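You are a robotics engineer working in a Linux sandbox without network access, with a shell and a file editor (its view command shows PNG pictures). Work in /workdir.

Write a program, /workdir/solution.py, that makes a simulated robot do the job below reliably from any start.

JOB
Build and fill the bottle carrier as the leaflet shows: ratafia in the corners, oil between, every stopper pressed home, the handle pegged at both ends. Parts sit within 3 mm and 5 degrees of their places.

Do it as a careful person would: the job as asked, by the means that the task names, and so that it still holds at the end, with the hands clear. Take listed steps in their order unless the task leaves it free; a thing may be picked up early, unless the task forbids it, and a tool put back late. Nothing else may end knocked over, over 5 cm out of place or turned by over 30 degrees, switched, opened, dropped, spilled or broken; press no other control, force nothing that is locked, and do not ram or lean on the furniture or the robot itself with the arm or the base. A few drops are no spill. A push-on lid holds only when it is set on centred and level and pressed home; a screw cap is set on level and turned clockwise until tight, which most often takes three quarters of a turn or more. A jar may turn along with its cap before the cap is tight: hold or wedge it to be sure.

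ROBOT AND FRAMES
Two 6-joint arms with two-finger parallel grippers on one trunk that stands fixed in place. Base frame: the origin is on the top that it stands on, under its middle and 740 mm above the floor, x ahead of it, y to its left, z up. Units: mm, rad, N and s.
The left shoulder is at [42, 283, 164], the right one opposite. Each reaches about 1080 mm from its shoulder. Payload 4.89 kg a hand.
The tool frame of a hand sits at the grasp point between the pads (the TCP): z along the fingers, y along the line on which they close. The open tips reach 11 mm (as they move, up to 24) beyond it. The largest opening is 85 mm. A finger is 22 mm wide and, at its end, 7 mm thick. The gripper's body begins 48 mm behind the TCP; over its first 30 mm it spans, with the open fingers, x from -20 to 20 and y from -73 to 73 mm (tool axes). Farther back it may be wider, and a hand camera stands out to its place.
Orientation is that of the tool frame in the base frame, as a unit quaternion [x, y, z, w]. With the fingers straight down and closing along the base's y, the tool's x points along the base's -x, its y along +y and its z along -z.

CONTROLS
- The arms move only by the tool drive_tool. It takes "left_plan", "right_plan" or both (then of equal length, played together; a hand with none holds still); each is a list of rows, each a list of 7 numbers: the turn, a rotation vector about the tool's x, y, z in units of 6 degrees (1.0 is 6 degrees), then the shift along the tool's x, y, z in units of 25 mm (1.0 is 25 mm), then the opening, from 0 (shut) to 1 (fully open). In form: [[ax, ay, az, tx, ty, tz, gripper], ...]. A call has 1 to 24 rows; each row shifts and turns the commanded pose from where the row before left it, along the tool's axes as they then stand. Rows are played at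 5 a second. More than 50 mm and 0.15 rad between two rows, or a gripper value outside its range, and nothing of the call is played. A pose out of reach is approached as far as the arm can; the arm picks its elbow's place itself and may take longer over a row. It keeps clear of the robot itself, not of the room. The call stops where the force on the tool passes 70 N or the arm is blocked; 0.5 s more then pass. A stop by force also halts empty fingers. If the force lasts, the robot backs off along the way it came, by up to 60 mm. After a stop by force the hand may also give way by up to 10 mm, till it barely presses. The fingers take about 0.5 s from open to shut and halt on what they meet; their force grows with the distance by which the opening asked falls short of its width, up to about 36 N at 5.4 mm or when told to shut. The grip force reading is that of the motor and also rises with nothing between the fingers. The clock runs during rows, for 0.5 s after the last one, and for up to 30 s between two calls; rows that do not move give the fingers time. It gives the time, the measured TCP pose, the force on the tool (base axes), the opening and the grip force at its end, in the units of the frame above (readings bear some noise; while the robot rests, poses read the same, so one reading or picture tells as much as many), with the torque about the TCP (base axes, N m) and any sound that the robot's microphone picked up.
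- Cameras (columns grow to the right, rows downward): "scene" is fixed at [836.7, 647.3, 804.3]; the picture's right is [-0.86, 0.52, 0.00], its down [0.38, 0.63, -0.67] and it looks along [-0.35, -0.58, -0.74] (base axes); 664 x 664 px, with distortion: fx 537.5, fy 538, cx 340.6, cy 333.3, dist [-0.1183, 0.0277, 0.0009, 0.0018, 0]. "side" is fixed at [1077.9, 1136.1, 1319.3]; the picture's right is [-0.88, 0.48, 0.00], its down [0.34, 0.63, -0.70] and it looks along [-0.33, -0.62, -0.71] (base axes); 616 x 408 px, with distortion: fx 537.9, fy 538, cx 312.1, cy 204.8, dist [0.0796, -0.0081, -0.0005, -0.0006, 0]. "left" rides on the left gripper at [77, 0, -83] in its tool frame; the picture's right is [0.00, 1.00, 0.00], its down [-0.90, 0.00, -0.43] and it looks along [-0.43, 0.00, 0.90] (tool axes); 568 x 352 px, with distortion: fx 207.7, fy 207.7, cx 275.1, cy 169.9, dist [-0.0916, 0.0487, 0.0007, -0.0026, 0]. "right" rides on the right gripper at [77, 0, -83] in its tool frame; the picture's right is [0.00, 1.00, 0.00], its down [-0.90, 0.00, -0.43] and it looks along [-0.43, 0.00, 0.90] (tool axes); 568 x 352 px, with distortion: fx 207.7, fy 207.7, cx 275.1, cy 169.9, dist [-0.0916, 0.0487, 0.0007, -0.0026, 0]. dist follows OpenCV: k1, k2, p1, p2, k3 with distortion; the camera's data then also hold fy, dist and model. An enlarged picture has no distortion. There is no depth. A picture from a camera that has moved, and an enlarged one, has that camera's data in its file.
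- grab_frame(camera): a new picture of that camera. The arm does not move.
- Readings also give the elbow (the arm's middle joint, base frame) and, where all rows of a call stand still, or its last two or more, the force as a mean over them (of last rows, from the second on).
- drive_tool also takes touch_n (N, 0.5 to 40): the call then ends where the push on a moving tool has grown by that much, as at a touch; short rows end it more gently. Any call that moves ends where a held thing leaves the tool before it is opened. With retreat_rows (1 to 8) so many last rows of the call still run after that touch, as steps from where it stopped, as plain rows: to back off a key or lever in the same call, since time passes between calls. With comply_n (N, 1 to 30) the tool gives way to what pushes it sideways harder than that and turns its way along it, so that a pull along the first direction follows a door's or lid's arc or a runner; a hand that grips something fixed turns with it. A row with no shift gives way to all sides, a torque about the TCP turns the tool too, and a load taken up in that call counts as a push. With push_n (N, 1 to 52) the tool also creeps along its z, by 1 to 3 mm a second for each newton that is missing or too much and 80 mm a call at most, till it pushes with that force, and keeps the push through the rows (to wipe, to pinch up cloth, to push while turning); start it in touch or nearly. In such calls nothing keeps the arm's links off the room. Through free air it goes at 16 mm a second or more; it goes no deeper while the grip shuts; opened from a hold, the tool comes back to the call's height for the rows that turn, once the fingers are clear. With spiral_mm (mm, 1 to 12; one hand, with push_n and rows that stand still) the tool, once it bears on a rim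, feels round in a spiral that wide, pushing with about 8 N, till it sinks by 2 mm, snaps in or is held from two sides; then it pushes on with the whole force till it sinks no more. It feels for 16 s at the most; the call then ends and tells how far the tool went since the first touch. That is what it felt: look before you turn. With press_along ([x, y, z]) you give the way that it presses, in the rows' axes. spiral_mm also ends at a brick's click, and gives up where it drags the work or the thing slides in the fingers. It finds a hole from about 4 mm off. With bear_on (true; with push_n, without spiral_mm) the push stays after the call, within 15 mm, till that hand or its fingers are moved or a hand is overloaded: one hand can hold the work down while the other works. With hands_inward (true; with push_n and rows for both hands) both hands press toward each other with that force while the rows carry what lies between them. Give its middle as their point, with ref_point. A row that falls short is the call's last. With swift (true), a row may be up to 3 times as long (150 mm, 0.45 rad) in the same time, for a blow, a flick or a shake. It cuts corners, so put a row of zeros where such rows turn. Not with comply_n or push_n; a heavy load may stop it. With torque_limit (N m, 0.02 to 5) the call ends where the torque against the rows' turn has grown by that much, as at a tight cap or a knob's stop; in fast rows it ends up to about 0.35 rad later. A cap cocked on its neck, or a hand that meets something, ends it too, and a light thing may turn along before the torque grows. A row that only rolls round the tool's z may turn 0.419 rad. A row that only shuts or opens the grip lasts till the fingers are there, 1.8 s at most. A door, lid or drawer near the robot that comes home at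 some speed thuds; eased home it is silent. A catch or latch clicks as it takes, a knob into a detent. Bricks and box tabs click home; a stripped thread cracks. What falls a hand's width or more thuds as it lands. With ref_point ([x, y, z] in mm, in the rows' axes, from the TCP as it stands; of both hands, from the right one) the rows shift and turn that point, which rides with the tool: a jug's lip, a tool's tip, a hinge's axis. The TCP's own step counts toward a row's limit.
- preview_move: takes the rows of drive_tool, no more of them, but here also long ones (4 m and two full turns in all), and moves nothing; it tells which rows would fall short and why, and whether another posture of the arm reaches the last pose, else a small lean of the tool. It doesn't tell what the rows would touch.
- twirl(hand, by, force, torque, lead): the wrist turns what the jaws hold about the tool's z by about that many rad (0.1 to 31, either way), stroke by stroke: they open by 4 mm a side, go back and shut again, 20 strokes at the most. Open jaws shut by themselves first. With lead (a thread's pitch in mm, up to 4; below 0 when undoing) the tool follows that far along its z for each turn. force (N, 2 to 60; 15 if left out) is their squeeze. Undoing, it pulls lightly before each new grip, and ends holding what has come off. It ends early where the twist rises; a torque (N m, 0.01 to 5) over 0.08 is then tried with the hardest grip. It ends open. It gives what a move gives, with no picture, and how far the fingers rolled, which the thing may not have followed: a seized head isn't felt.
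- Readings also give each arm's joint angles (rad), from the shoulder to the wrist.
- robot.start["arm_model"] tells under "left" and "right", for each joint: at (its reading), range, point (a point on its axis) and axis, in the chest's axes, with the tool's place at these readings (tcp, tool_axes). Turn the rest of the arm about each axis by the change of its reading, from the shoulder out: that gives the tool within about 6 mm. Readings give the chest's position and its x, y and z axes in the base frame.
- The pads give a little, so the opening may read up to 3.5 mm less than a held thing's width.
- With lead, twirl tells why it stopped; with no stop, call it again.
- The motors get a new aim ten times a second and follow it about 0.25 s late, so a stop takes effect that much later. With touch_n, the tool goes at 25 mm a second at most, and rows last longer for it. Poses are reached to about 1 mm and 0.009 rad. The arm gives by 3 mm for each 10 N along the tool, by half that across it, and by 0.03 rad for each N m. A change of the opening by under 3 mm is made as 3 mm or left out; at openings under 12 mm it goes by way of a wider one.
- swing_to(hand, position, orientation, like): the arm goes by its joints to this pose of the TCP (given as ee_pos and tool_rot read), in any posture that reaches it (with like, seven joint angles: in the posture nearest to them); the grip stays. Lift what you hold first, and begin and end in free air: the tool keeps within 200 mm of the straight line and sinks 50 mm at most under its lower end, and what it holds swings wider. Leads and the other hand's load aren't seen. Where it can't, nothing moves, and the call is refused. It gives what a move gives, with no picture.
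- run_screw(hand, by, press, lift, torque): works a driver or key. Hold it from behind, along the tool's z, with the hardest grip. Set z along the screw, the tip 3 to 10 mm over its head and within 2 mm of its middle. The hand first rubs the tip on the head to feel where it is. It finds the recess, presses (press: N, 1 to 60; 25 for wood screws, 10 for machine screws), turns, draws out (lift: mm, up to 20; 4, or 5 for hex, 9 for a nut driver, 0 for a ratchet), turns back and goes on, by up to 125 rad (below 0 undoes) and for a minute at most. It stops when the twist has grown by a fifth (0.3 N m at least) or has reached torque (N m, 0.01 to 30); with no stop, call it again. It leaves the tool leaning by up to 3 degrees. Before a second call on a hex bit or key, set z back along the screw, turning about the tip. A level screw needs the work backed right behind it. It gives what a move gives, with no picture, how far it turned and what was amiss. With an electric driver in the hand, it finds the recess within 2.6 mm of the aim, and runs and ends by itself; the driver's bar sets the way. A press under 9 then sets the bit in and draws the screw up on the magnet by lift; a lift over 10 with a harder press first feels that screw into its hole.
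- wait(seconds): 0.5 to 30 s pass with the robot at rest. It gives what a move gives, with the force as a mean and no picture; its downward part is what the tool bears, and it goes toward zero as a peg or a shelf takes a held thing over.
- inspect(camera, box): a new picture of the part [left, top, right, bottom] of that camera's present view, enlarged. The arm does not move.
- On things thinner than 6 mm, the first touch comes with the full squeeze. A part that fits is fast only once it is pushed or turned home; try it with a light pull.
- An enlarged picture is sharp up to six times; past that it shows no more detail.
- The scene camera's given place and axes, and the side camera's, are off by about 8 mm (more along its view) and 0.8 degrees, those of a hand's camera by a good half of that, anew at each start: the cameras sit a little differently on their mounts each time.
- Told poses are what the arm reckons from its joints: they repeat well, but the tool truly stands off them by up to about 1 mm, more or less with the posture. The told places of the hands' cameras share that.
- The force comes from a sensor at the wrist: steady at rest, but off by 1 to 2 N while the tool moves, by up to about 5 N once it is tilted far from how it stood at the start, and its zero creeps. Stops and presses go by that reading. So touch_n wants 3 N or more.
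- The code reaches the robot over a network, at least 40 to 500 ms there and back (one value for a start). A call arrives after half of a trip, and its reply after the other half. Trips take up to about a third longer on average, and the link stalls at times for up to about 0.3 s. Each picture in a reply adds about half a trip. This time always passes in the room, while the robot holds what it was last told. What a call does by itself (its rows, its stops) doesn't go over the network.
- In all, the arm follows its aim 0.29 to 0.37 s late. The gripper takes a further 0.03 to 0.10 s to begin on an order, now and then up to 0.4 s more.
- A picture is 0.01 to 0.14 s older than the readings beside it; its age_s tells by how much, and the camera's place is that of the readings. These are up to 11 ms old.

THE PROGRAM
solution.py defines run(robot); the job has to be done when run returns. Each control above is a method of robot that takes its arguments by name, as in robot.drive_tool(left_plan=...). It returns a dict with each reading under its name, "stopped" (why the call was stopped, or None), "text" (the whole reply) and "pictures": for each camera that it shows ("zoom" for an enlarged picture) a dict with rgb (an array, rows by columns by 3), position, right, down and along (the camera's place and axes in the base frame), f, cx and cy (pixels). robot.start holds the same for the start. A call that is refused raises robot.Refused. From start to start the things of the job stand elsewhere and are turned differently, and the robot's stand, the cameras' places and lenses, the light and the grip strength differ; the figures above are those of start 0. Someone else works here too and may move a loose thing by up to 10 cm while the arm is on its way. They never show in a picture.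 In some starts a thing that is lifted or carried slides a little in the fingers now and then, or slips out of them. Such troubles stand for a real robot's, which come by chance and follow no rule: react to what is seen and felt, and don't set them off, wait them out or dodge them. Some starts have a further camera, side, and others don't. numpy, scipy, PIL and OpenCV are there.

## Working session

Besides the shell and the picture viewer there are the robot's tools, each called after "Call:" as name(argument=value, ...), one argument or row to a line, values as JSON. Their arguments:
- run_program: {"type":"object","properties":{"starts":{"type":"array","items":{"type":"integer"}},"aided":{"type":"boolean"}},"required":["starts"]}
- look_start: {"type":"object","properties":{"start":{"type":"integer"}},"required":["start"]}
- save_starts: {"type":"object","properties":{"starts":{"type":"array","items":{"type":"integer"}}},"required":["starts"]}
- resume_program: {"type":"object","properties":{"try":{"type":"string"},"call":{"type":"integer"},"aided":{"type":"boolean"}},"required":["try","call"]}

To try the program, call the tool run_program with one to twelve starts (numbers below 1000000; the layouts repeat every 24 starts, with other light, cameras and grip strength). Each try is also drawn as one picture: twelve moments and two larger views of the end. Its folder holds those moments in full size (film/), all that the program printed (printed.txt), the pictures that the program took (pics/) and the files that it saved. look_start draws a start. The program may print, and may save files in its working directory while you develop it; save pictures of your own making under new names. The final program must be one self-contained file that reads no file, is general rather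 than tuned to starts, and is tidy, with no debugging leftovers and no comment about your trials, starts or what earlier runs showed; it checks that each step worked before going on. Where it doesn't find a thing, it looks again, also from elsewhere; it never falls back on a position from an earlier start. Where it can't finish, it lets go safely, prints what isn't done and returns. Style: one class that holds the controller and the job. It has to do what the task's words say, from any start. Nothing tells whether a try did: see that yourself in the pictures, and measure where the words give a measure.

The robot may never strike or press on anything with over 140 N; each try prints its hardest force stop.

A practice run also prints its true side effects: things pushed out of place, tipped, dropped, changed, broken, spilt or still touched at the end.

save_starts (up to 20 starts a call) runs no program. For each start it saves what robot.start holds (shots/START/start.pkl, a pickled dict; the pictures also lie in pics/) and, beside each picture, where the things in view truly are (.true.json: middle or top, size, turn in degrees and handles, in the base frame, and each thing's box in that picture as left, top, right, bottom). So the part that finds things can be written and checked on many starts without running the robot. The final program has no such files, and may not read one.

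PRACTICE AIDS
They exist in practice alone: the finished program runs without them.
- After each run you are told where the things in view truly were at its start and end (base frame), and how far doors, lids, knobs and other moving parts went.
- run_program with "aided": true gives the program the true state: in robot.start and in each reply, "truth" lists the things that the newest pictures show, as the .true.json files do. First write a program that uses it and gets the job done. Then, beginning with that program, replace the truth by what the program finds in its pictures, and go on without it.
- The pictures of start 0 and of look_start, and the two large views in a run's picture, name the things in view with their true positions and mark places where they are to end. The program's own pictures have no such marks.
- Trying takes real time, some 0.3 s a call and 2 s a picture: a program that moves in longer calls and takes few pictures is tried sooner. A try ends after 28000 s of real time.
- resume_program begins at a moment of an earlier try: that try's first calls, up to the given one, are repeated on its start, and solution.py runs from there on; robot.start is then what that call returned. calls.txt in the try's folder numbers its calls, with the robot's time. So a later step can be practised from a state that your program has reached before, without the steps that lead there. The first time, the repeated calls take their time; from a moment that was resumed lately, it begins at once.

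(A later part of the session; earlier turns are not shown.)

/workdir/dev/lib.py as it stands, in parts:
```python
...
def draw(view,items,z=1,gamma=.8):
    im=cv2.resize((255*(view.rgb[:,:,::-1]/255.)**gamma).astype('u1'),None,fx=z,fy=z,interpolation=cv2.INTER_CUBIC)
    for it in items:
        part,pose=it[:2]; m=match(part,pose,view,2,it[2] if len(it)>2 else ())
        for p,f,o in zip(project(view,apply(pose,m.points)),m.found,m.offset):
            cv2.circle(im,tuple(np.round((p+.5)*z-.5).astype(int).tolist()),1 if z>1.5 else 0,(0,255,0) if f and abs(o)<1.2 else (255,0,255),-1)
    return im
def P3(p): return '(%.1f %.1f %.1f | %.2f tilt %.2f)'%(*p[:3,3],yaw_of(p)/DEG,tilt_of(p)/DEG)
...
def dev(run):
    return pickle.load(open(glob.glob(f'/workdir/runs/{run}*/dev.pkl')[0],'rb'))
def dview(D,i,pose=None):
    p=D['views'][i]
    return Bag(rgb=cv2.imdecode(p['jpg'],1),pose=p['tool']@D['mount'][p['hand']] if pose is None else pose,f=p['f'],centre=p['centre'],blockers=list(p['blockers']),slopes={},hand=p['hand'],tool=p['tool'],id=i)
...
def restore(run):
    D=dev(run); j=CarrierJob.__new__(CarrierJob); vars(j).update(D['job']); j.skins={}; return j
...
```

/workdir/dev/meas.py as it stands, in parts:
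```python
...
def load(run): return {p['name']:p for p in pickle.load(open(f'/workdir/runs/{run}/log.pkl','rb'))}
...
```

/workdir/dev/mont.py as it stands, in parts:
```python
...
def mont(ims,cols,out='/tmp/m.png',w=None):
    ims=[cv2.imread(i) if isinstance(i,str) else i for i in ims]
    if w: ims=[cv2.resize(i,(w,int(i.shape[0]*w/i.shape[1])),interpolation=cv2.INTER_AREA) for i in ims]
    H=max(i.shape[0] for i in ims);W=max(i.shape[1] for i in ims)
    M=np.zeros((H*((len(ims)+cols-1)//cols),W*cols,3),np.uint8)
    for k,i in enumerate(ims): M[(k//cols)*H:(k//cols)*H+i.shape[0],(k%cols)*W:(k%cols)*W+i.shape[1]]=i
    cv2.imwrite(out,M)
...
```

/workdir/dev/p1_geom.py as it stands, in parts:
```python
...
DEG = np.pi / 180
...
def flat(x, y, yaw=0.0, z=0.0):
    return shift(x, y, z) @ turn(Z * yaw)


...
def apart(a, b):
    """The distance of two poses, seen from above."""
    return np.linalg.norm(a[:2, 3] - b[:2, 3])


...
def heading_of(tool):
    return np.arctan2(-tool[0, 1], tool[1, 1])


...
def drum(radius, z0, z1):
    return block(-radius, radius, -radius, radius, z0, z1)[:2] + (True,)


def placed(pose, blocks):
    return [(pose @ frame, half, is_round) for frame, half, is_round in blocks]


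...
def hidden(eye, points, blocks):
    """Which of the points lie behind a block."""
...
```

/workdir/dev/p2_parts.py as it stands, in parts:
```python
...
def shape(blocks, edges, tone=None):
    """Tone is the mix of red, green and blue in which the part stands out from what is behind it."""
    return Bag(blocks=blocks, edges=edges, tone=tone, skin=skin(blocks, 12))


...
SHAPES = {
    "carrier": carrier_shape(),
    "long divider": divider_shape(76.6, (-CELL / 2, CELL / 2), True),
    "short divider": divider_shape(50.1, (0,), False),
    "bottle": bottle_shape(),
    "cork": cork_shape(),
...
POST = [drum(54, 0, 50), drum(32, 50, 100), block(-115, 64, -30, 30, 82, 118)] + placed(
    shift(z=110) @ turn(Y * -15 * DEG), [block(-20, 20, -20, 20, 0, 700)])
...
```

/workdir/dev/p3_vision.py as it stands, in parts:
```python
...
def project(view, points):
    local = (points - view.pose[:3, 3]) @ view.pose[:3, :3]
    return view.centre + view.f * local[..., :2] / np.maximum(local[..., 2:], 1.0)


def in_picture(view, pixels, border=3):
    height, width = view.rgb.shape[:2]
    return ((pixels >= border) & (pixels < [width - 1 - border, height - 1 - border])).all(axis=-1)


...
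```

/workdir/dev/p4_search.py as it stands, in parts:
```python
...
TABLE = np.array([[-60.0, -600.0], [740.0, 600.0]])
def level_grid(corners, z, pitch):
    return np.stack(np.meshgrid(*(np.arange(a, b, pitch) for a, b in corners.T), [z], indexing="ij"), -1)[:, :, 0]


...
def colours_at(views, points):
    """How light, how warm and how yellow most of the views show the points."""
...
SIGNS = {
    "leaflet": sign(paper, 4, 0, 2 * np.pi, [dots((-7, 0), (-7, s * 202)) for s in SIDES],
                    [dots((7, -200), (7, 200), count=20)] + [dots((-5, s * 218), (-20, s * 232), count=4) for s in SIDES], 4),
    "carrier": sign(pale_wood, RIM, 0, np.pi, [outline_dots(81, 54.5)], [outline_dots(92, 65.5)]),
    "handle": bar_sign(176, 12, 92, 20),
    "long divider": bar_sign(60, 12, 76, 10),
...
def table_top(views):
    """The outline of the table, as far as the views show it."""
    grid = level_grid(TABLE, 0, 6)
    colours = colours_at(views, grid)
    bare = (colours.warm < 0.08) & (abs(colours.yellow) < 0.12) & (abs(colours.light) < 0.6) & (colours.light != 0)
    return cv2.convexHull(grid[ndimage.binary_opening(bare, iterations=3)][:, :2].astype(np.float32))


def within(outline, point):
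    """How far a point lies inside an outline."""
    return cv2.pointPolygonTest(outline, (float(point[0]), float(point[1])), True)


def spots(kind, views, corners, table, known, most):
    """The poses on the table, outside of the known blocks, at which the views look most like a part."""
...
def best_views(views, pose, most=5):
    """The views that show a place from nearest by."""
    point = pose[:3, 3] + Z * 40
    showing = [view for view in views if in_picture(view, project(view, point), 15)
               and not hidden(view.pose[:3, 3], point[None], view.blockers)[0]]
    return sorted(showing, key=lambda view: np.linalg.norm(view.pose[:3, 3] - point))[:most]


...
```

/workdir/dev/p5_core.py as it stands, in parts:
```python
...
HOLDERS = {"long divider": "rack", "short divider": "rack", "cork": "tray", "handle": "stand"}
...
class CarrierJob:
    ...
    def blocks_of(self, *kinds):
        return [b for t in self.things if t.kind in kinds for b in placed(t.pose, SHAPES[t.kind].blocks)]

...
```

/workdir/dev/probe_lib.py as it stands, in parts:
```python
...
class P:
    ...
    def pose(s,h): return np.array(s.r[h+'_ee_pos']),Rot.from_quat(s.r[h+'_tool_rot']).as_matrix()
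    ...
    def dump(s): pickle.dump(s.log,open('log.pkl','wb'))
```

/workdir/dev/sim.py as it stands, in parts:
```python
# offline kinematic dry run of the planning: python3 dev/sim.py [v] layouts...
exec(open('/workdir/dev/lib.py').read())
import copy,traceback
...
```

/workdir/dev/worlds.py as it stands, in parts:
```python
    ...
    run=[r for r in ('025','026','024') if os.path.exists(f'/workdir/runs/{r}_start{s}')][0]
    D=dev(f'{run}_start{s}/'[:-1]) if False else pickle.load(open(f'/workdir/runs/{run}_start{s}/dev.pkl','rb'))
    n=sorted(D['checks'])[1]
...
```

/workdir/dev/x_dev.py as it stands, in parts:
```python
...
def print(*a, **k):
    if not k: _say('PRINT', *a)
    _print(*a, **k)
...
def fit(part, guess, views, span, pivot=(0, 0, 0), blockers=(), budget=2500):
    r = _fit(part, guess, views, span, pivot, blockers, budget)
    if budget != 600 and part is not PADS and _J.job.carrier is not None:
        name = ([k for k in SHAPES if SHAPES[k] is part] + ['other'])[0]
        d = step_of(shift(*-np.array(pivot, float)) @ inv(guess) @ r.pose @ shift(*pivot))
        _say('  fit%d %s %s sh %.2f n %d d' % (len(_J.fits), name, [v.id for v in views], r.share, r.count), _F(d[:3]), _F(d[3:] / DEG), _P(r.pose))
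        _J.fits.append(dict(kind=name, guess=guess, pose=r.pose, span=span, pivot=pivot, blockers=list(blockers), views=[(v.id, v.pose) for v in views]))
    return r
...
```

View /workdir/runs/036_start87/film/09_757s.png

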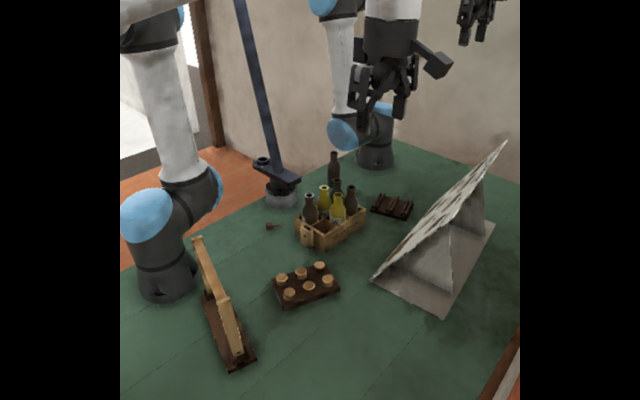

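```bash
cd /workdir; cat > /tmp/b1.py <<'E'
exec(open('/workdir/dev/lib.py').read())
D=dev('036_start87'); P=np.array([62,181,100.]); ims=[]
for i,p in D['views'].items():
    if p['call']>60: break
    v=dview(D,i)
    if v.rgb.shape[0]<100: continue
    px=project(v,P[None])[0]; ins=in_picture(v,px[None])[0]
    hid=hidden(v.pose[:3,3],(P+Z*24)[None],v.blockers)[0]
    print(i,v.hand,P3(v.tool),'head %.0f'%(heading_of(v.tool)/DEG),px.round(),ins,hid,v.rgb.shape)
    if ins:
        im=draw(v,[]); 
        cv2.circle(im,tuple(px.astype(int).tolist()),25,(0,255,0),1); cv2.putText(im,f'v{i} {hid}',(4,14),0,.5,(0,255,255)); ims.append(im)
mont(ims,3)
E
python3 /tmp/b1.py
```

```text
0 left (429.9 264.6 430.3 | -60.09 tilt 0.23) head 120 [517. 250.] True False (351, 568, 3)
1 left (430.4 264.9 430.3 | -60.10 tilt 0.25) head 120 [626.  37.] False False (351, 568, 3)
2 left (430.6 264.3 430.7 | -179.95 tilt 0.15) head 0 [ 190. -262.] False False (351, 568, 3)
3 left (430.6 264.8 430.6 | -179.95 tilt 0.12) head 0 [ 147. -707.] False False (351, 568, 3)
4 left (430.2 263.8 430.3 | 60.04 tilt 0.17) head -120 [124. 325.] True False (351, 568, 3)
5 left (430.1 263.9 430.3 | 60.03 tilt 0.16) head -120 [ 53. 147.] True False (351, 568, 3)
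6 left (439.8 128.8 430.0 | 0.95 tilt 0.15) head -179 [253. 375.] False False (351, 568, 3)
7 left (439.9 128.9 430.3 | 120.11 tilt 0.20) head -60 [ -2. -52.] False False (351, 568, 3)
8 left (439.9 129.9 430.3 | -119.95 tilt 0.22) head 60 [587.  51.] False False (351, 568, 3)
9 right (429.4 -265.2 429.6 | 59.92 tilt 0.17) head -120 [-221.   -9.] False False (351, 568, 3)
10 right (429.7 -265.4 429.8 | 59.90 tilt 0.16) head -120 [-450. -340.] False False (351, 568, 3)
11 right (429.8 -264.9 429.5 | -179.98 tilt 0.10) head 0 [ 812. -268.] False False (351, 568, 3)
12 right (429.8 -265.2 429.5 | -179.98 tilt 0.13) head 0 [1054. -717.] False False (351, 568, 3)
13 right (429.4 -264.4 429.7 | -60.16 tilt 0.26) head 120 [326. 440.] False False (351, 568, 3)
14 right (429.3 -264.5 429.7 | -60.18 tilt 0.26) head 120 [347. 316.] True False (351, 568, 3)
15 right (439.3 -129.8 429.5 | -0.92 tilt 0.26) head 179 [124. 380.] False True (351, 568, 3)
16 right (439.7 -129.5 429.4 | -119.98 tilt 0.24) head 60 [608. 233.] False False (351, 568, 3)
17 right (440.2 -129.8 429.2 | 119.89 tilt 0.09) head -60 [  32. -478.] False False (351, 568, 3)
18 left (269.4 109.5 430.4 | -90.06 tilt 0.02) head 90 [424. 226.] True False (351, 568, 3)
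19 left (270.0 109.6 430.1 | 150.05 tilt 0.21) head -30 [248. -27.] False False (351, 568, 3)
20 left (269.1 110.1 430.4 | 30.10 tilt 0.11) head -150 [180. 268.] True False (351, 568, 3)
21 left (269.7 259.5 429.8 | 10.11 tilt 0.15) head -170 [308. 308.] True False (351, 568, 3)
22 left (269.6 260.1 430.1 | 129.62 tilt 0.15) head -50 [121. 121.] True False (351, 568, 3)
23 left (269.5 260.2 430.3 | -110.25 tilt 0.18) head 70 [428.  50.] True False (351, 568, 3)
24 right (270.3 -109.7 429.2 | 90.01 tilt 0.28) head -90 [  58. -133.] False False (351, 568, 3)
25 right (270.1 -109.7 429.1 | -150.27 tilt 0.27) head 30 [551. 148.] True False (351, 568, 3)
26 right (270.1 -109.3 429.1 | -30.10 tilt 0.04) head 150 [203. 357.] False False (351, 568, 3)
27 right (270.0 -259.0 429.5 | -9.95 tilt 0.21) head 170 [ 59. 338.] True False (351, 568, 3)
28 right (269.8 -259.6 429.2 | -130.06 tilt 0.04) head 50 [548. 301.] True False (351, 568, 3)
29 right (269.7 -259.7 429.8 | 109.92 tilt 0.06) head -70 [ 211. -555.] False False (351, 568, 3)
```

View /tmp/m.png

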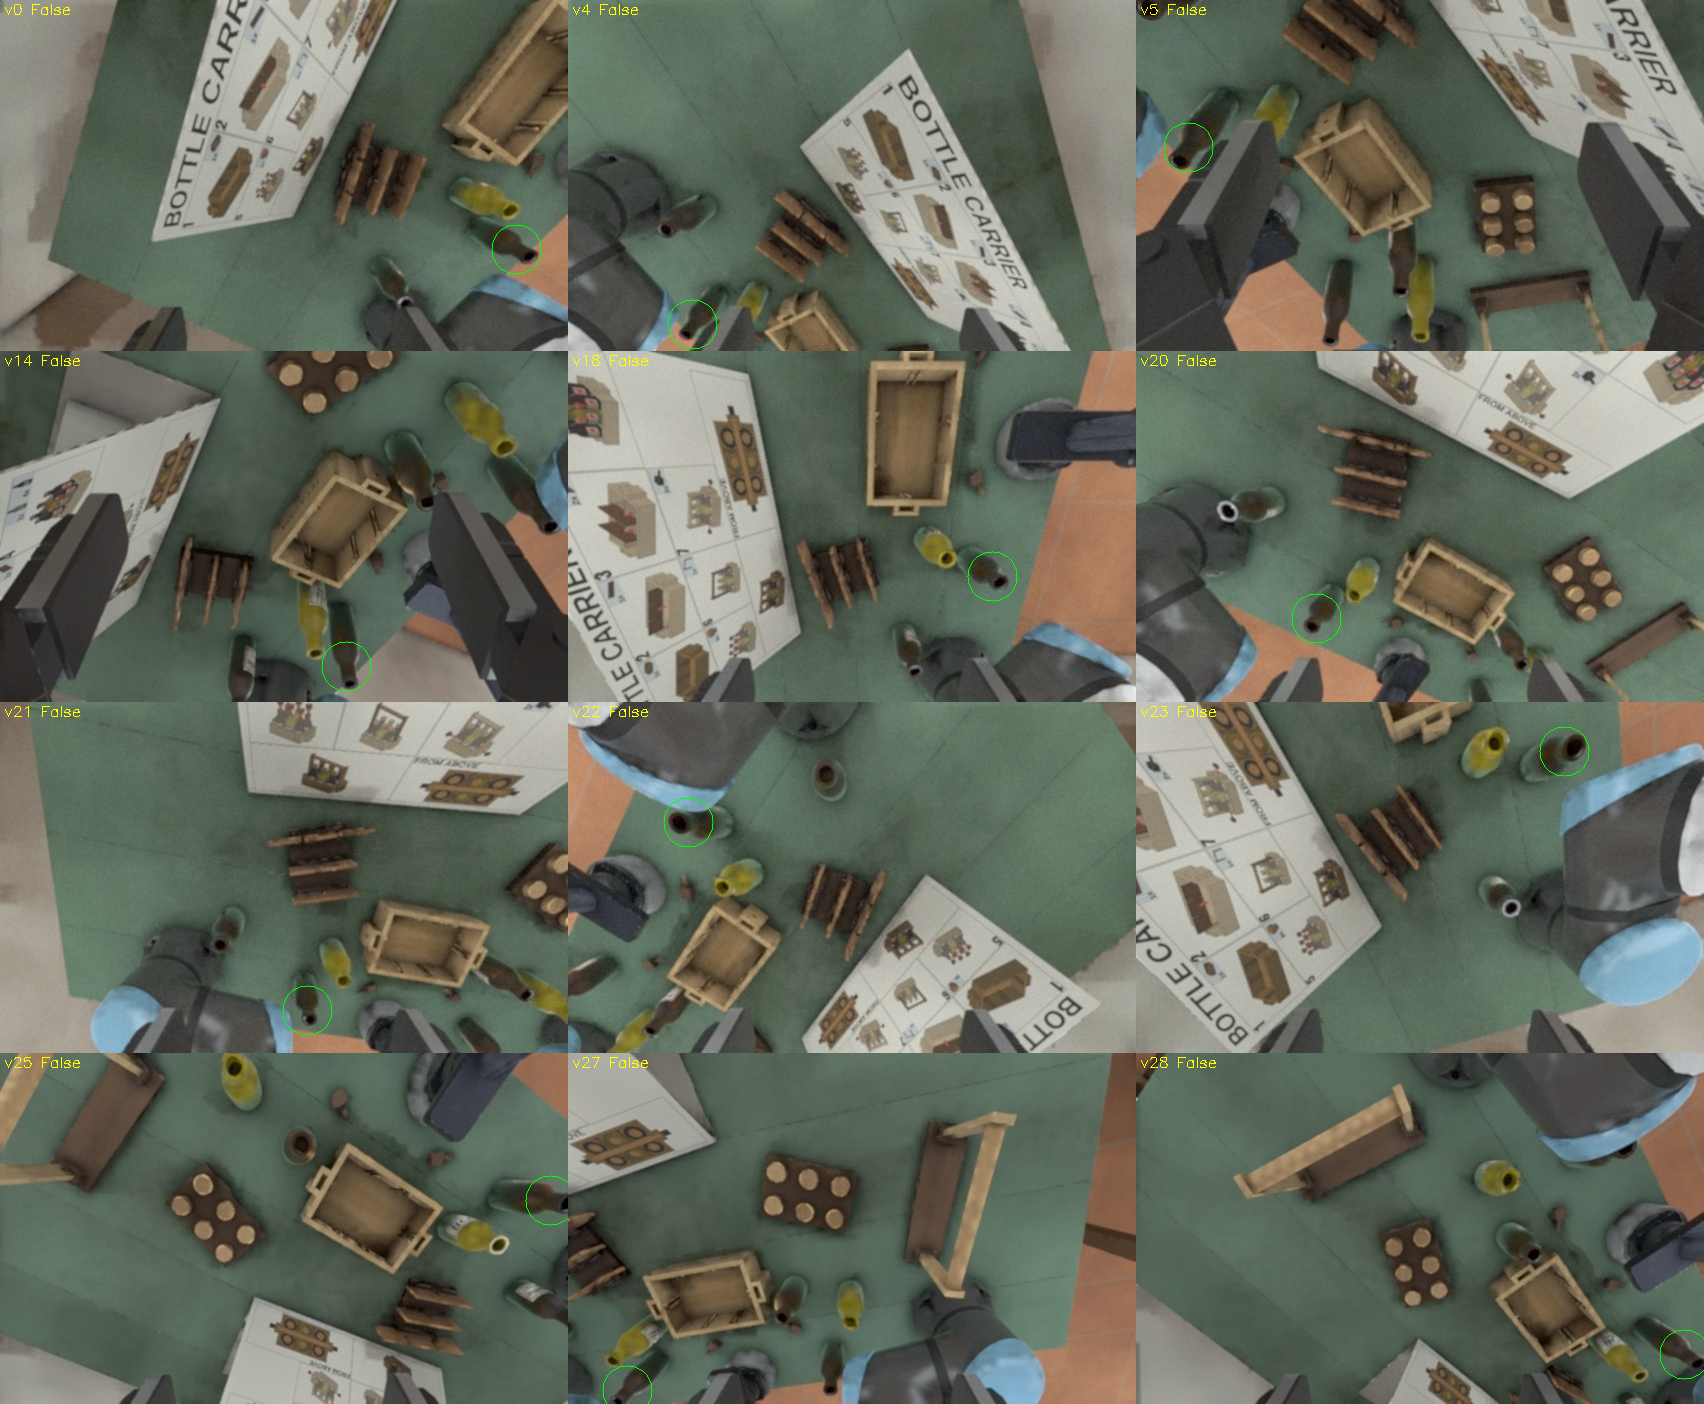

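```bash
cd /workdir; cat > /tmp/b2.py <<'E'
exec(open('/workdir/dev/lib.py').read())
run=sys.argv[1]; D=dev(run); j=restore(run)
lo,hi=map(int,sys.argv[2:4])
V=[dview(D,i) for i,p in D['views'].items() if lo<=p['call']<=hi and p['f']<400]
print(len(V),[round(v.f) for v in V][:5])
leaf=j.blocks_of('leaflet')
for v in V: v.blockers+=leaf
known=POST+leaf
for pose,score in spots('bottle',V,TABLE,j.table,known,14):
    seen=best_views(V,pose)
    r=fit(SHAPES['bottle'],pose,seen,[6,6,0,0,0,0],blockers=known,budget=600)
    print(P3(pose),'score %.2f share %.2f n %d'%(score,r.share,r.count),P3(r.pose),[v.id for v in seen])
print(j.table.reshape(-1,2), within(j.table,(62,181)))
look=SIGNS['bottle']; g=level_grid(np.array([[-40,-300],[240,400.]]),look.z,1.0); pl=look.colour(colours_at(V,g))
cv2.imwrite('/tmp/m.png',cv2.resize((pl/2.3*255).astype('u1'),None,fx=2,fy=2))
E
python3 /tmp/b2.py 036_start87 0 60
```

```text
24 [297, 297, 297, 297, 297]
(63.0 180.0 0.0 | 0.00 tilt 0.00) score 1.08 share 0.58 n 544 (61.3 180.6 0.0 | 0.00 tilt 0.00) [23, 22, 18, 20, 21]
(166.5 334.5 0.0 | 0.00 tilt 0.00) score 1.07 share 0.73 n 706 (166.5 336.2 0.0 | 0.00 tilt 0.00) [22, 23, 21, 20, 4]
(22.5 -181.5 0.0 | 0.00 tilt 0.00) score 1.03 share 0.63 n 544 (20.3 -181.9 0.0 | 0.00 tilt 0.00) [29, 24, 26, 27, 19]
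(168.0 -139.5 0.0 | 0.00 tilt 0.00) score 1.03 share 0.63 n 569 (167.5 -138.8 0.0 | 0.00 tilt 0.00) [25, 29, 24, 26, 28]
(142.5 -238.5 0.0 | 0.00 tilt 0.00) score 0.65 share 0.83 n 698 (141.8 -238.2 0.0 | 0.00 tilt 0.00) [25, 28, 29, 27, 26]
(141.0 147.0 0.0 | 0.00 tilt 0.00) score 0.63 share 0.83 n 759 (140.5 145.9 0.0 | 0.00 tilt 0.00) [19, 23, 18, 22, 20]
(210.0 -592.5 0.0 | 0.00 tilt 0.00) score 0.38 share 0.11 n 68 (210.2 -593.0 0.0 | 0.00 tilt 0.00) [27, 13, 29, 15, 17]
(490.5 -564.0 0.0 | 0.00 tilt 0.00) score 0.36 share 0.07 n 28 (484.6 -568.7 0.0 | 0.00 tilt 0.00) [11, 28, 9]
(507.0 -592.5 0.0 | 0.00 tilt 0.00) score 0.34 share 0.15 n 52 (506.9 -590.2 0.0 | 0.00 tilt 0.00) [11, 9]
(117.0 -345.0 0.0 | 0.00 tilt 0.00) score 0.30 share 0.29 n 235 (111.7 -350.6 0.0 | 0.00 tilt 0.00) [28, 29, 27, 26, 13]
[[ 738. -402.]
 [ 732.  576.]
 [ 714.  594.]
 [  54.  594.]
 [  36.  576.]
 [ -54.  114.]
 [ -54.  -96.]
 [  66. -582.]
 [  84. -600.]
 [ 720. -600.]
 [ 738. -582.]] 101.04855611156793
```

View /tmp/m.png

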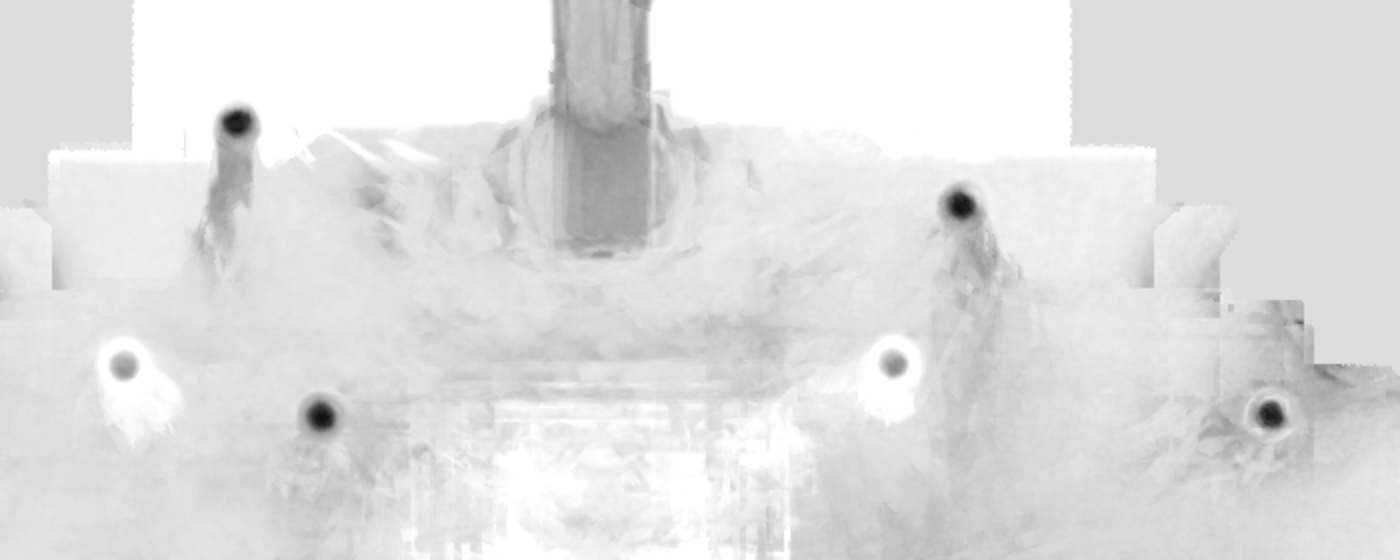

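```bash
cd /workdir; cat dev/lay.py | head -30; ls -d runs/*/dev.pkl | wc -l; ls -d runs/*/dev.pkl | tr '\n' ' ' | sed 's/runs\///g; s/\/dev.pkl//g'; python3 - <<'E'
import pickle
W=pickle.load(open('/workdir/dev/worlds.pkl','rb'))
print(W[15].keys(), len(W))
E
```

```text
import json,glob,pickle,cv2,numpy as np
def things(s):
    th={}
    for f in glob.glob(f'/workdir/shots/{s}/pics/*.true.json'):
        for t in json.load(open(f))['things']:
            th[(t['name'],tuple(t['centre']))]=t
    return list(th.values())
if __name__=='__main__':
  W=np.full((6*230,4*480,3),255,np.uint8)
  for s in range(24):
    d=pickle.load(open(f'shots/{s}/start.pkl','rb'))
    ox,oy=(s%4)*480,(s//4)*230
    P=lambda x,y:(int(ox+240+y*0.42),int(oy+(x-220)*0.42))
    cv2.rectangle(W,(ox,oy),(ox+480,oy+230),(0,0,0))
    cv2.putText(W,str(s)+('' if 'side' in d['pictures'] else ' noside'),(ox+5,oy+20),0,0.6,(0,0,0))
    for t in things(s):
        c=t['centre'];a=np.radians(t['yaw']);u=np.array([np.cos(a),np.sin(a)]);v=np.array([-u[1],u[0]])
        col={'small oil bottle':(0,180,180),'small ratafia bottle':(0,0,120),'handle peg':(255,0,0)}.get(t['name'],(0,100,0))
        if 'bottle' in t['name'] and 'small' in t['name'] or 'cork' in t['name']: cv2.circle(W,P(*c[:2]),int(t['size'][0]*.21),col,-1)
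        else:
            pts=[P(*(c[:2]+u*i*t['size'][0]/2+v*j*t['size'][1]/2)) for i,j in((1,1),(1,-1),(-1,-1),(-1,1))]
            cv2.polylines(W,[np.array(pts)],True,col,1)
            if 'peg' in t['name']: cv2.line(W,P(*c[:2]),P(*(c[:2]+u*40)),col)
    print(s,d['pictures']['scene']['position'],len(things(s)),[ (t['name'],t['tilt']) for t in things(s) if t['tilt']],[ (t['centre'][:2],t['yaw']) for t in things(s) if 'wooden' in t['name']],set(tuple(t['size']) for t in things(s))==set(tuple(t['size']) for t in things(0)))
  cv2.imwrite('/tmp/lay.png',W)
65
009_start3 010_start3 011_start3 012_start3 013_start3 014_start3 015_start0 015_start3 016_start3 017_start3 018_start3 019_start3 020_start3 021_start3 022_start3 023_start3 024_start0 024_start1 024_start15 024_start2 024_start4 024_start5 025_start10 025_start11 025_start12 025_start13 025_start3 025_start6 025_start7 025_start8 025_start9 026_start14 026_start16 026_start17 026_start18 026_start19 026_start20 026_start21 026_start22 026_start23 027_start20 028_start0 029_start11 029_start3 030_start11 031_start11 032_start24 032_start25 032_start26 032_start32 032_start34 032_start39 033_start48 033_start49 033_start50 033_start56 033_start58 033_start63 035_start49 036_start27 036_start28 036_start29 036_start72 036_start73 036_start87 dict_keys(['things', 'table', 'walls', 'mount']) 24
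```

```bash
cd /workdir; cat > /tmp/b3.py <<'E'
exec(open('/workdir/dev/lib.py').read())
import multiprocessing as mp, os
WORLDS=pickle.load(open('/workdir/dev/worlds.pkl','rb'))
cv2.setNumThreads(1)
def one(run):
    try:
        D=dev(run); s=int(run.split('start')[1]); W=WORLDS[s%24]
        V=[dview(D,i) for i,p in D['views'].items() if p['call']<=33 and p['f']<400]
        if len(V)<8: return []
        table=table_top(V); out=[]
        things=W['things']
        blocks=lambda ks:[b for t in things if t.kind in ks for b in placed(t.pose,SHAPES[t.kind].blocks)]
        bases=[b for y in (283,-283) for b in placed(flat(42,y),[drum(85,0,100)])]
        done=[]
        for kind in ("leaflet","carrier","handle", "long divider", "short divider", "cork", "bottle", "peg"):
            known=POST+bases+blocks([k for k in done if k!=HOLDERS.get(kind)])
            true=[t.pose for t in things if t.kind==kind]
            for pose,score in spots(kind,V,TABLE,table,known,len(true)+3):
                seen=best_views(V,pose)
                if not seen: continue
                spin = 4 * DEG * (SIGNS[kind].period > 0) * (1 + 2 * (kind == "peg"))
                r=fit(SHAPES[kind],pose,seen,[6,6,0,0,0,spin],blockers=known,budget=600)
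                ok=min(apart(r.pose,p) for p in true)<8
                out.append((run,kind,ok,score,r.share,r.count,tuple(r.pose[:2,3].round())))
            out.append((run,kind,None,len(true),0,0,0))
            done+= [kind]+([HOLDERS[kind]] if kind in HOLDERS else [])
            if kind=='leaflet':
                for v in V: v.blockers+=blocks(['leaflet'])
        return out
    except Exception as e:
        print(run,e); return []
runs=[os.path.basename(os.path.dirname(f)) for f in sorted(glob.glob('/workdir/runs/*/dev.pkl'))]
runs=[r for r in runs if r[:3] in('024','025','026','032','033','036')]
with mp.Pool(2) as p: R=sum(p.map(one,runs,1),[])
pickle.dump(R,open('/tmp/b3.pkl','wb'))
E
export OMP_NUM_THREADS=1 OPENBLAS_NUM_THREADS=1; time python3 /tmp/b3.py; cat > /tmp/b4.py <<'E'
import pickle,numpy as np
R=pickle.load(open('/tmp/b3.pkl','rb'))
for kind in ("leaflet","carrier","handle", "long divider", "short divider", "cork", "bottle", "peg"):
    T=[r for r in R if r[1]==kind and r[2] is not None and r[2]]; F=[r for r in R if r[1]==kind and r[2] is not None and not r[2]]
    n=sum(r[3] for r in R if r[1]==kind and r[2] is None)
    print('==',kind,'true',len(T),'of',n,'false',len(F))
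    print('  lowest share T',[(r[0][4:],'%.2f/%.2f'%r[3:5]) for r in sorted(T,key=lambda r:r[4])[:5]])
    print('  lowest prod T',[(r[0][4:],'%.2f/%.2f'%r[3:5]) for r in sorted(T,key=lambda r:r[4]*r[3])[:5]])
    print('  highest F',[(r[0][4:],'%.2f/%.2f'%r[3:5],[int(v) for v in r[6]]) for r in sorted(F,key=lambda r:-r[4]*r[3])[:5]])
E
python3 /tmp/b4.py
```

```text
== leaflet true 42 of 42 false 119
  lowest share T [('start87', '0.89/0.52'), ('start39', '0.89/0.54'), ('start63', '0.89/0.56'), ('start15', '0.88/0.58'), ('start14', '0.93/0.67')]
  lowest prod T [('start87', '0.89/0.52'), ('start39', '0.89/0.54'), ('start63', '0.89/0.56'), ('start12', '0.70/0.71'), ('start15', '0.88/0.58')]
  highest F [('start11', '0.79/0.74', [280, -25]), ('start1', '0.88/0.58', [394, 126]), ('start7', '0.50/0.82', [7, -148]), ('start14', '0.68/0.61', [304, -30]), ('start10', '0.64/0.59', [82, -180])]
== carrier true 41 of 42 false 127
  lowest share T [('start56', '0.97/0.73'), ('start14', '0.93/0.84'), ('start49', '0.83/0.84'), ('start2', '0.88/0.85'), ('start28', '0.93/0.85')]
  lowest prod T [('start49', '0.83/0.84'), ('start63', '0.81/0.87'), ('start56', '0.97/0.73'), ('start2', '0.88/0.85'), ('start87', '0.81/0.94')]
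  highest F [('start32', '0.52/0.60', [477, -24]), ('start21', '0.52/0.59', [468, -62]), ('start6', '0.51/0.59', [472, -70]), ('start34', '0.50/0.60', [468, -21]), ('start7', '0.54/0.54', [419, -15])]
== handle true 40 of 42 false 76
  lowest share T [('start10', '0.84/0.65'), ('start34', '0.85/0.68'), ('start2', '0.90/0.88'), ('start18', '0.55/0.89'), ('start39', '1.00/0.90')]
  lowest prod T [('start18', '0.55/0.89'), ('start14', '0.56/0.92'), ('start10', '0.84/0.65'), ('start34', '0.85/0.68'), ('start23', '0.76/0.99')]
  highest F [('start1', '1.04/0.91', [278, -397]), ('start58', '0.81/0.94', [330, 332]), ('start11', '0.33/0.41', [348, 387]), ('start1', '0.31/0.39', [286, -278]), ('start27', '0.43/0.26', [442, 572])]
== long divider true 41 of 42 false 46
  lowest share T [('start87', '0.67/0.77'), ('start2', '0.71/0.79'), ('start26', '0.71/0.79'), ('start14', '0.58/0.80'), ('start28', '0.38/0.80')]
  lowest prod T [('start28', '0.38/0.80'), ('start21', '0.37/0.84'), ('start4', '0.43/0.87'), ('start22', '0.54/0.82'), ('start14', '0.58/0.80')]
  highest F [('start1', '0.78/0.91', [331, 219]), ('start14', '0.35/0.99', [58, 181]), ('start15', '0.58/0.50', [160, -418]), ('start8', '0.52/0.50', [298, 10]), ('start39', '0.58/0.44', [165, -409])]
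== short divider true 82 of 84 false 71
  lowest share T [('start16', '0.84/0.74'), ('start58', '0.77/0.75'), ('start14', '0.82/0.76'), ('start26', '0.81/0.76'), ('start2', '0.82/0.76')]
  lowest prod T [('start87', '0.55/0.82'), ('start28', '0.59/0.80'), ('start15', '0.54/0.87'), ('start63', '0.55/0.87'), ('start39', '0.57/0.87')]
  highest F [('start1', '0.81/0.92', [289, 206]), ('start1', '0.57/0.88', [323, 245]), ('start14', '0.38/0.98', [42, 180]), ('start1', '0.58/0.57', [153, -435]), ('start15', '0.58/0.55', [152, -436])]
== cork true 246 of 252 false 94
  lowest share T [('start87', '0.95/0.60'), ('start18', '0.94/0.64'), ('start87', '0.98/0.65'), ('start87', '1.01/0.67'), ('start2', '0.88/0.67')]
  lowest prod T [('start87', '0.95/0.60'), ('start2', '0.88/0.67'), ('start18', '0.94/0.64'), ('start2', '0.88/0.69'), ('start49', '0.90/0.69')]
  highest F [('start1', '1.13/0.81', [315, -149]), ('start1', '1.02/0.83', [297, -193]), ('start1', '1.04/0.79', [360, -167]), ('start1', '0.95/0.82', [323, -256]), ('start1', '0.91/0.77', [342, -211])]
== bottle true 245 of 252 false 59
  lowest share T [('start87', '1.37/0.52'), ('start87', '0.98/0.52'), ('start2', '1.00/0.59'), ('start19', '1.99/0.61'), ('start49', '1.23/0.63')]
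  lowest prod T [('start87', '0.58/0.83'), ('start56', '0.65/0.77'), ('start22', '0.61/0.82'), ('start87', '0.98/0.52'), ('start87', '0.63/0.81')]
  highest F [('start1', '1.46/0.82', [62, 182]), ('start1', '1.20/0.86', [167, 337]), ('start1', '0.72/0.91', [142, 147]), ('start10', '0.43/0.55', [55, -183]), ('start19', '0.39/0.46', [149, -346])]
== peg true 82 of 84 false 113
  lowest share T [('start56', '0.80/0.66'), ('start29', '0.79/0.67'), ('start14', '0.78/0.69'), ('start87', '0.60/0.69'), ('start63', '0.61/0.72')]
  lowest prod T [('start87', '0.60/0.69'), ('start63', '0.61/0.72'), ('start15', '0.58/0.88'), ('start39', '0.64/0.80'), ('start56', '0.80/0.66')]
  highest F [('start22', '0.47/0.94', [566, -463]), ('start87', '0.43/1.00', [11, 166]), ('start4', '0.54/0.74', [577, -426]), ('start14', '0.51/0.71', [332, -331]), ('start1', '0.54/0.62', [375, -182])]
real	4m18.712s
user	8m9.554s
sys	0m16.933s
```

```bash
cd /workdir; sed -i 's|glob.glob(f./workdir/runs/{run}\*/dev.pkl.)\[0\]|sorted(glob.glob(f"/workdir/runs/{run}*/dev.pkl"),key=len)[0]|' dev/lib.py; grep -n "def dev" -A1 dev/lib.py; cat > /tmp/b4.py <<'E'
import pickle,numpy as np
R=[r for r in pickle.load(open('/tmp/b3.pkl','rb')) if r[0]!='024_start1']
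W=pickle.load(open('/workdir/dev/worlds.pkl','rb'))
m=lambda r:r[3]*r[4]**2
for kind in ("leaflet","carrier","handle", "long divider", "short divider", "cork", "bottle", "peg"):
    T=[r for r in R if r[1]==kind and r[2] is not None and r[2]]; F=[r for r in R if r[1]==kind and r[2] is not None and not r[2]]
    print('==',kind,'min count',sorted(int(r[5]) for r in T)[:4])
    print('  lowest T',[(r[0][9:],'%.2f/%.2f=%.2f'%(r[3],r[4],m(r))) for r in sorted(T,key=m)[:3]])
    print('  highest F',[(r[0][9:],'%.2f/%.2f=%.2f n%d'%(r[3],r[4],m(r),r[5]),[int(v) for v in r[6]],'best true %.2f'%min([m(t) for t in T if t[0]==r[0]]+[9])) for r in sorted(F,key=lambda r:-m(r))[:5]])
print([t.pose[:2,3] for t in W[11]['things'] if t.kind=='leaflet'])
E
python3 /tmp/b4.py
```

```text
30:def dev(run):
31-    return pickle.load(open(sorted(glob.glob(f"/workdir/runs/{run}*/dev.pkl"),key=len)[0],'rb'))
== leaflet min count [475, 488, 489, 491]
  lowest T [('87', '0.89/0.52=0.24'), ('39', '0.89/0.54=0.26'), ('63', '0.89/0.56=0.28')]
  highest F [('11', '0.79/0.74=0.44 n523', [280, -25], 'best true 0.56'), ('7', '0.50/0.82=0.34 n23', [7, -148], 'best true 0.59'), ('14', '0.68/0.61=0.25 n427', [304, -30], 'best true 0.42'), ('10', '0.64/0.59=0.22 n136', [82, -180], 'best true 0.53'), ('8', '0.59/0.61=0.22 n350', [271, -127], 'best true 0.72')]
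== carrier min count [1815, 1840, 1891, 1898]
  lowest T [('56', '0.97/0.73=0.51'), ('49', '0.83/0.84=0.58'), ('63', '0.81/0.87=0.61')]
  highest F [('32', '0.52/0.60=0.19 n1517', [477, -24], 'best true 0.87'), ('21', '0.52/0.59=0.18 n1460', [468, -62], 'best true 0.84'), ('34', '0.50/0.60=0.18 n1533', [468, -21], 'best true 0.90'), ('6', '0.51/0.59=0.18 n1498', [472, -70], 'best true 0.87'), ('23', '0.48/0.59=0.17 n1472', [453, -49], 'best true 0.87')]
== handle min count [964, 1002, 1034, 1085]
  lowest T [('10', '0.84/0.65=0.35'), ('34', '0.85/0.68=0.39'), ('18', '0.55/0.89=0.43')]
  highest F [('58', '0.81/0.94=0.71 n1546', [330, 332], 'best true 9.00'), ('11', '0.33/0.41=0.05 n715', [348, 387], 'best true 0.78'), ('15', '0.36/0.30=0.03 n474', [285, 19], 'best true 0.86'), ('27', '0.43/0.26=0.03 n155', [442, 572], 'best true 0.77'), ('14', '0.38/0.27=0.03 n374', [577, 381], 'best true 0.47')]
== long divider min count [1460, 1482, 1488, 1504]
  lowest T [('28', '0.38/0.80=0.24'), ('21', '0.37/0.84=0.26'), ('4', '0.43/0.87=0.33')]
  highest F [('14', '0.35/0.99=0.35 n276', [58, 181], 'best true 0.37'), ('15', '0.58/0.50=0.14 n415', [160, -418], 'best true 0.65'), ('8', '0.52/0.50=0.13 n985', [298, 10], 'best true 0.54'), ('87', '0.51/0.50=0.13 n435', [158, -421], 'best true 0.40'), ('58', '0.36/0.57=0.12 n1185', [312, 46], 'best true 0.51')]
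== short divider min count [860, 861, 885, 901]
  lowest T [('87', '0.55/0.82=0.38'), ('28', '0.59/0.80=0.38'), ('63', '0.55/0.87=0.41')]
  highest F [('14', '0.38/0.98=0.36 n184', [42, 180], 'best true 0.47'), ('15', '0.58/0.55=0.18 n357', [152, -436], 'best true 0.41'), ('6', '0.77/0.39=0.12 n331', [358, 436], 'best true 0.66'), ('39', '0.47/0.47=0.10 n214', [147, -439], 'best true 0.43'), ('87', '0.52/0.45=0.10 n308', [146, -445], 'best true 0.38')]
== cork min count [379, 406, 412, 413]
  lowest T [('87', '0.95/0.60=0.35'), ('18', '0.94/0.64=0.39'), ('2', '0.88/0.67=0.40')]
  highest F [('12', '0.45/0.55=0.14 n53', [513, 527], 'best true 0.57'), ('18', '0.43/0.55=0.13 n220', [572, -459], 'best true 0.39'), ('56', '0.61/0.46=0.13 n81', [394, 528], 'best true 0.64'), ('11', '0.34/0.55=0.10 n357', [608, 160], 'best true 0.61'), ('2', '0.44/0.45=0.09 n299', [417, -467], 'best true 0.40')]
== bottle min count [82, 113, 121, 181]
  lowest T [('87', '0.98/0.52=0.27'), ('2', '1.00/0.59=0.35'), ('87', '1.37/0.52=0.36')]
  highest F [('10', '0.43/0.55=0.13 n54', [55, -183], 'best true 0.53'), ('15', '0.37/0.47=0.08 n60', [38, -182], 'best true 0.53'), ('19', '0.39/0.46=0.08 n97', [149, -346], 'best true 0.45'), ('9', '0.32/0.47=0.07 n99', [137, -342], 'best true 0.52'), ('87', '0.39/0.40=0.06 n112', [42, -186], 'best true 0.27')]
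== peg min count [100, 104, 121, 126]
  lowest T [('87', '0.60/0.69=0.29'), ('63', '0.61/0.72=0.31'), ('56', '0.80/0.66=0.35')]
  highest F [('87', '0.43/1.00=0.43 n2', [11, 166], 'best true 0.29'), ('22', '0.47/0.94=0.41 n31', [566, -463], 'best true 0.47'), ('4', '0.54/0.74=0.29 n56', [577, -426], 'best true 0.61'), ('58', '0.35/0.90=0.28 n88', [650, -167], 'best true 0.59'), ('14', '0.51/0.71=0.26 n145', [332, -331], 'best true 0.37')]
[array([282.28496828, -36.35125213])]
```

```bash
cd /workdir; cat > /tmp/b4.py <<'E'
exec(open('/workdir/dev/lib.py').read())
R=[r for r in pickle.load(open('/tmp/b3.pkl','rb')) if r[0]!='024_start1' and not (r[0].endswith('58') and r[1]=='handle') and not (r[0].endswith('t11') and r[1]=='leaflet')]
for K in (0.1,0.2):
  print('K',K)
  for kind in ("leaflet","carrier","handle", "long divider", "short divider", "cork", "bottle", "peg"):
    N=len(SHAPES[kind].edges)
    m=lambda r:r[3]*(r[5]/(r[5]/max(r[4],1e-3)+min(K*N,K*600)+1e-9))**2
    T=[r for r in R if r[1]==kind and r[2] is not None and r[2]]; F=[r for r in R if r[1]==kind and r[2] is not None and not r[2]]
    print(' ',kind,N,' T',[(r[0][9:],'%.2f'%m(r)) for r in sorted(T,key=m)[:3]],' F',[(r[0][9:],'%.2f'%m(r),'vs %.2f'%min([m(t) for t in T if t[0]==r[0]]+[9])) for r in sorted(F,key=lambda r:-m(r))[:3]])
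E
python3 /tmp/b4.py
```

```text
K 0.1
  leaflet 580  T [('87', '0.22'), ('39', '0.24'), ('63', '0.26')]  F [('14', '0.21', 'vs 0.36'), ('8', '0.18', 'vs 0.60'), ('56', '0.18', 'vs 0.59')]
  carrier 656  T [('56', '0.49'), ('49', '0.56'), ('63', '0.58')]  F [('32', '0.18', 'vs 0.83'), ('21', '0.18', 'vs 0.81'), ('34', '0.17', 'vs 0.86')]
  handle 2672  T [('10', '0.33'), ('34', '0.36'), ('18', '0.40')]  F [('11', '0.05', 'vs 0.73'), ('15', '0.03', 'vs 0.80'), ('14', '0.03', 'vs 0.44')]
  long divider 702  T [('28', '0.23'), ('21', '0.25'), ('4', '0.31')]  F [('14', '0.23', 'vs 0.35'), ('15', '0.12', 'vs 0.61'), ('8', '0.12', 'vs 0.51')]
  short divider 486  T [('87', '0.35'), ('28', '0.35'), ('21', '0.38')]  F [('14', '0.23', 'vs 0.44'), ('15', '0.15', 'vs 0.38'), ('6', '0.10', 'vs 0.61')]
  cork 480  T [('87', '0.30'), ('18', '0.33'), ('2', '0.35')]  F [('18', '0.10', 'vs 0.33'), ('11', '0.09', 'vs 0.52'), ('56', '0.08', 'vs 0.55')]
  bottle 2592  T [('87', '0.19'), ('87', '0.20'), ('2', '0.31')]  F [('19', '0.05', 'vs 0.40'), ('10', '0.05', 'vs 0.46'), ('9', '0.04', 'vs 0.47')]
  peg 1096  T [('87', '0.14'), ('63', '0.16'), ('15', '0.25')]  F [('14', '0.15', 'vs 0.31'), ('50', '0.13', 'vs 0.46'), ('58', '0.12', 'vs 0.49')]
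K 0.2
  leaflet 580  T [('87', '0.21'), ('39', '0.23'), ('63', '0.24')]  F [('14', '0.18', 'vs 0.32'), ('8', '0.15', 'vs 0.50'), ('56', '0.15', 'vs 0.50')]
  carrier 656  T [('56', '0.47'), ('49', '0.53'), ('63', '0.55')]  F [('32', '0.17', 'vs 0.80'), ('21', '0.17', 'vs 0.77'), ('34', '0.16', 'vs 0.82')]
  handle 2672  T [('10', '0.30'), ('34', '0.34'), ('18', '0.37')]  F [('11', '0.05', 'vs 0.68'), ('15', '0.03', 'vs 0.74'), ('14', '0.02', 'vs 0.40')]
  long divider 702  T [('28', '0.22'), ('21', '0.24'), ('4', '0.29')]  F [('14', '0.17', 'vs 0.33'), ('8', '0.11', 'vs 0.48'), ('15', '0.11', 'vs 0.57')]
  short divider 486  T [('28', '0.33'), ('87', '0.33'), ('21', '0.36')]  F [('14', '0.16', 'vs 0.40'), ('15', '0.13', 'vs 0.36'), ('6', '0.09', 'vs 0.57')]
  cork 480  T [('87', '0.26'), ('18', '0.29'), ('2', '0.30')]  F [('18', '0.09', 'vs 0.29'), ('11', '0.08', 'vs 0.46'), ('2', '0.07', 'vs 0.30')]
  bottle 2592  T [('87', '0.12'), ('87', '0.15'), ('39', '0.24')]  F [('19', '0.03', 'vs 0.35'), ('72', '0.03', 'vs 0.58'), ('87', '0.03', 'vs 0.12')]
  peg 1096  T [('87', '0.09'), ('63', '0.09'), ('15', '0.15')]  F [('14', '0.10', 'vs 0.26'), ('50', '0.09', 'vs 0.40'), ('7', '0.09', 'vs 0.39')]
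```

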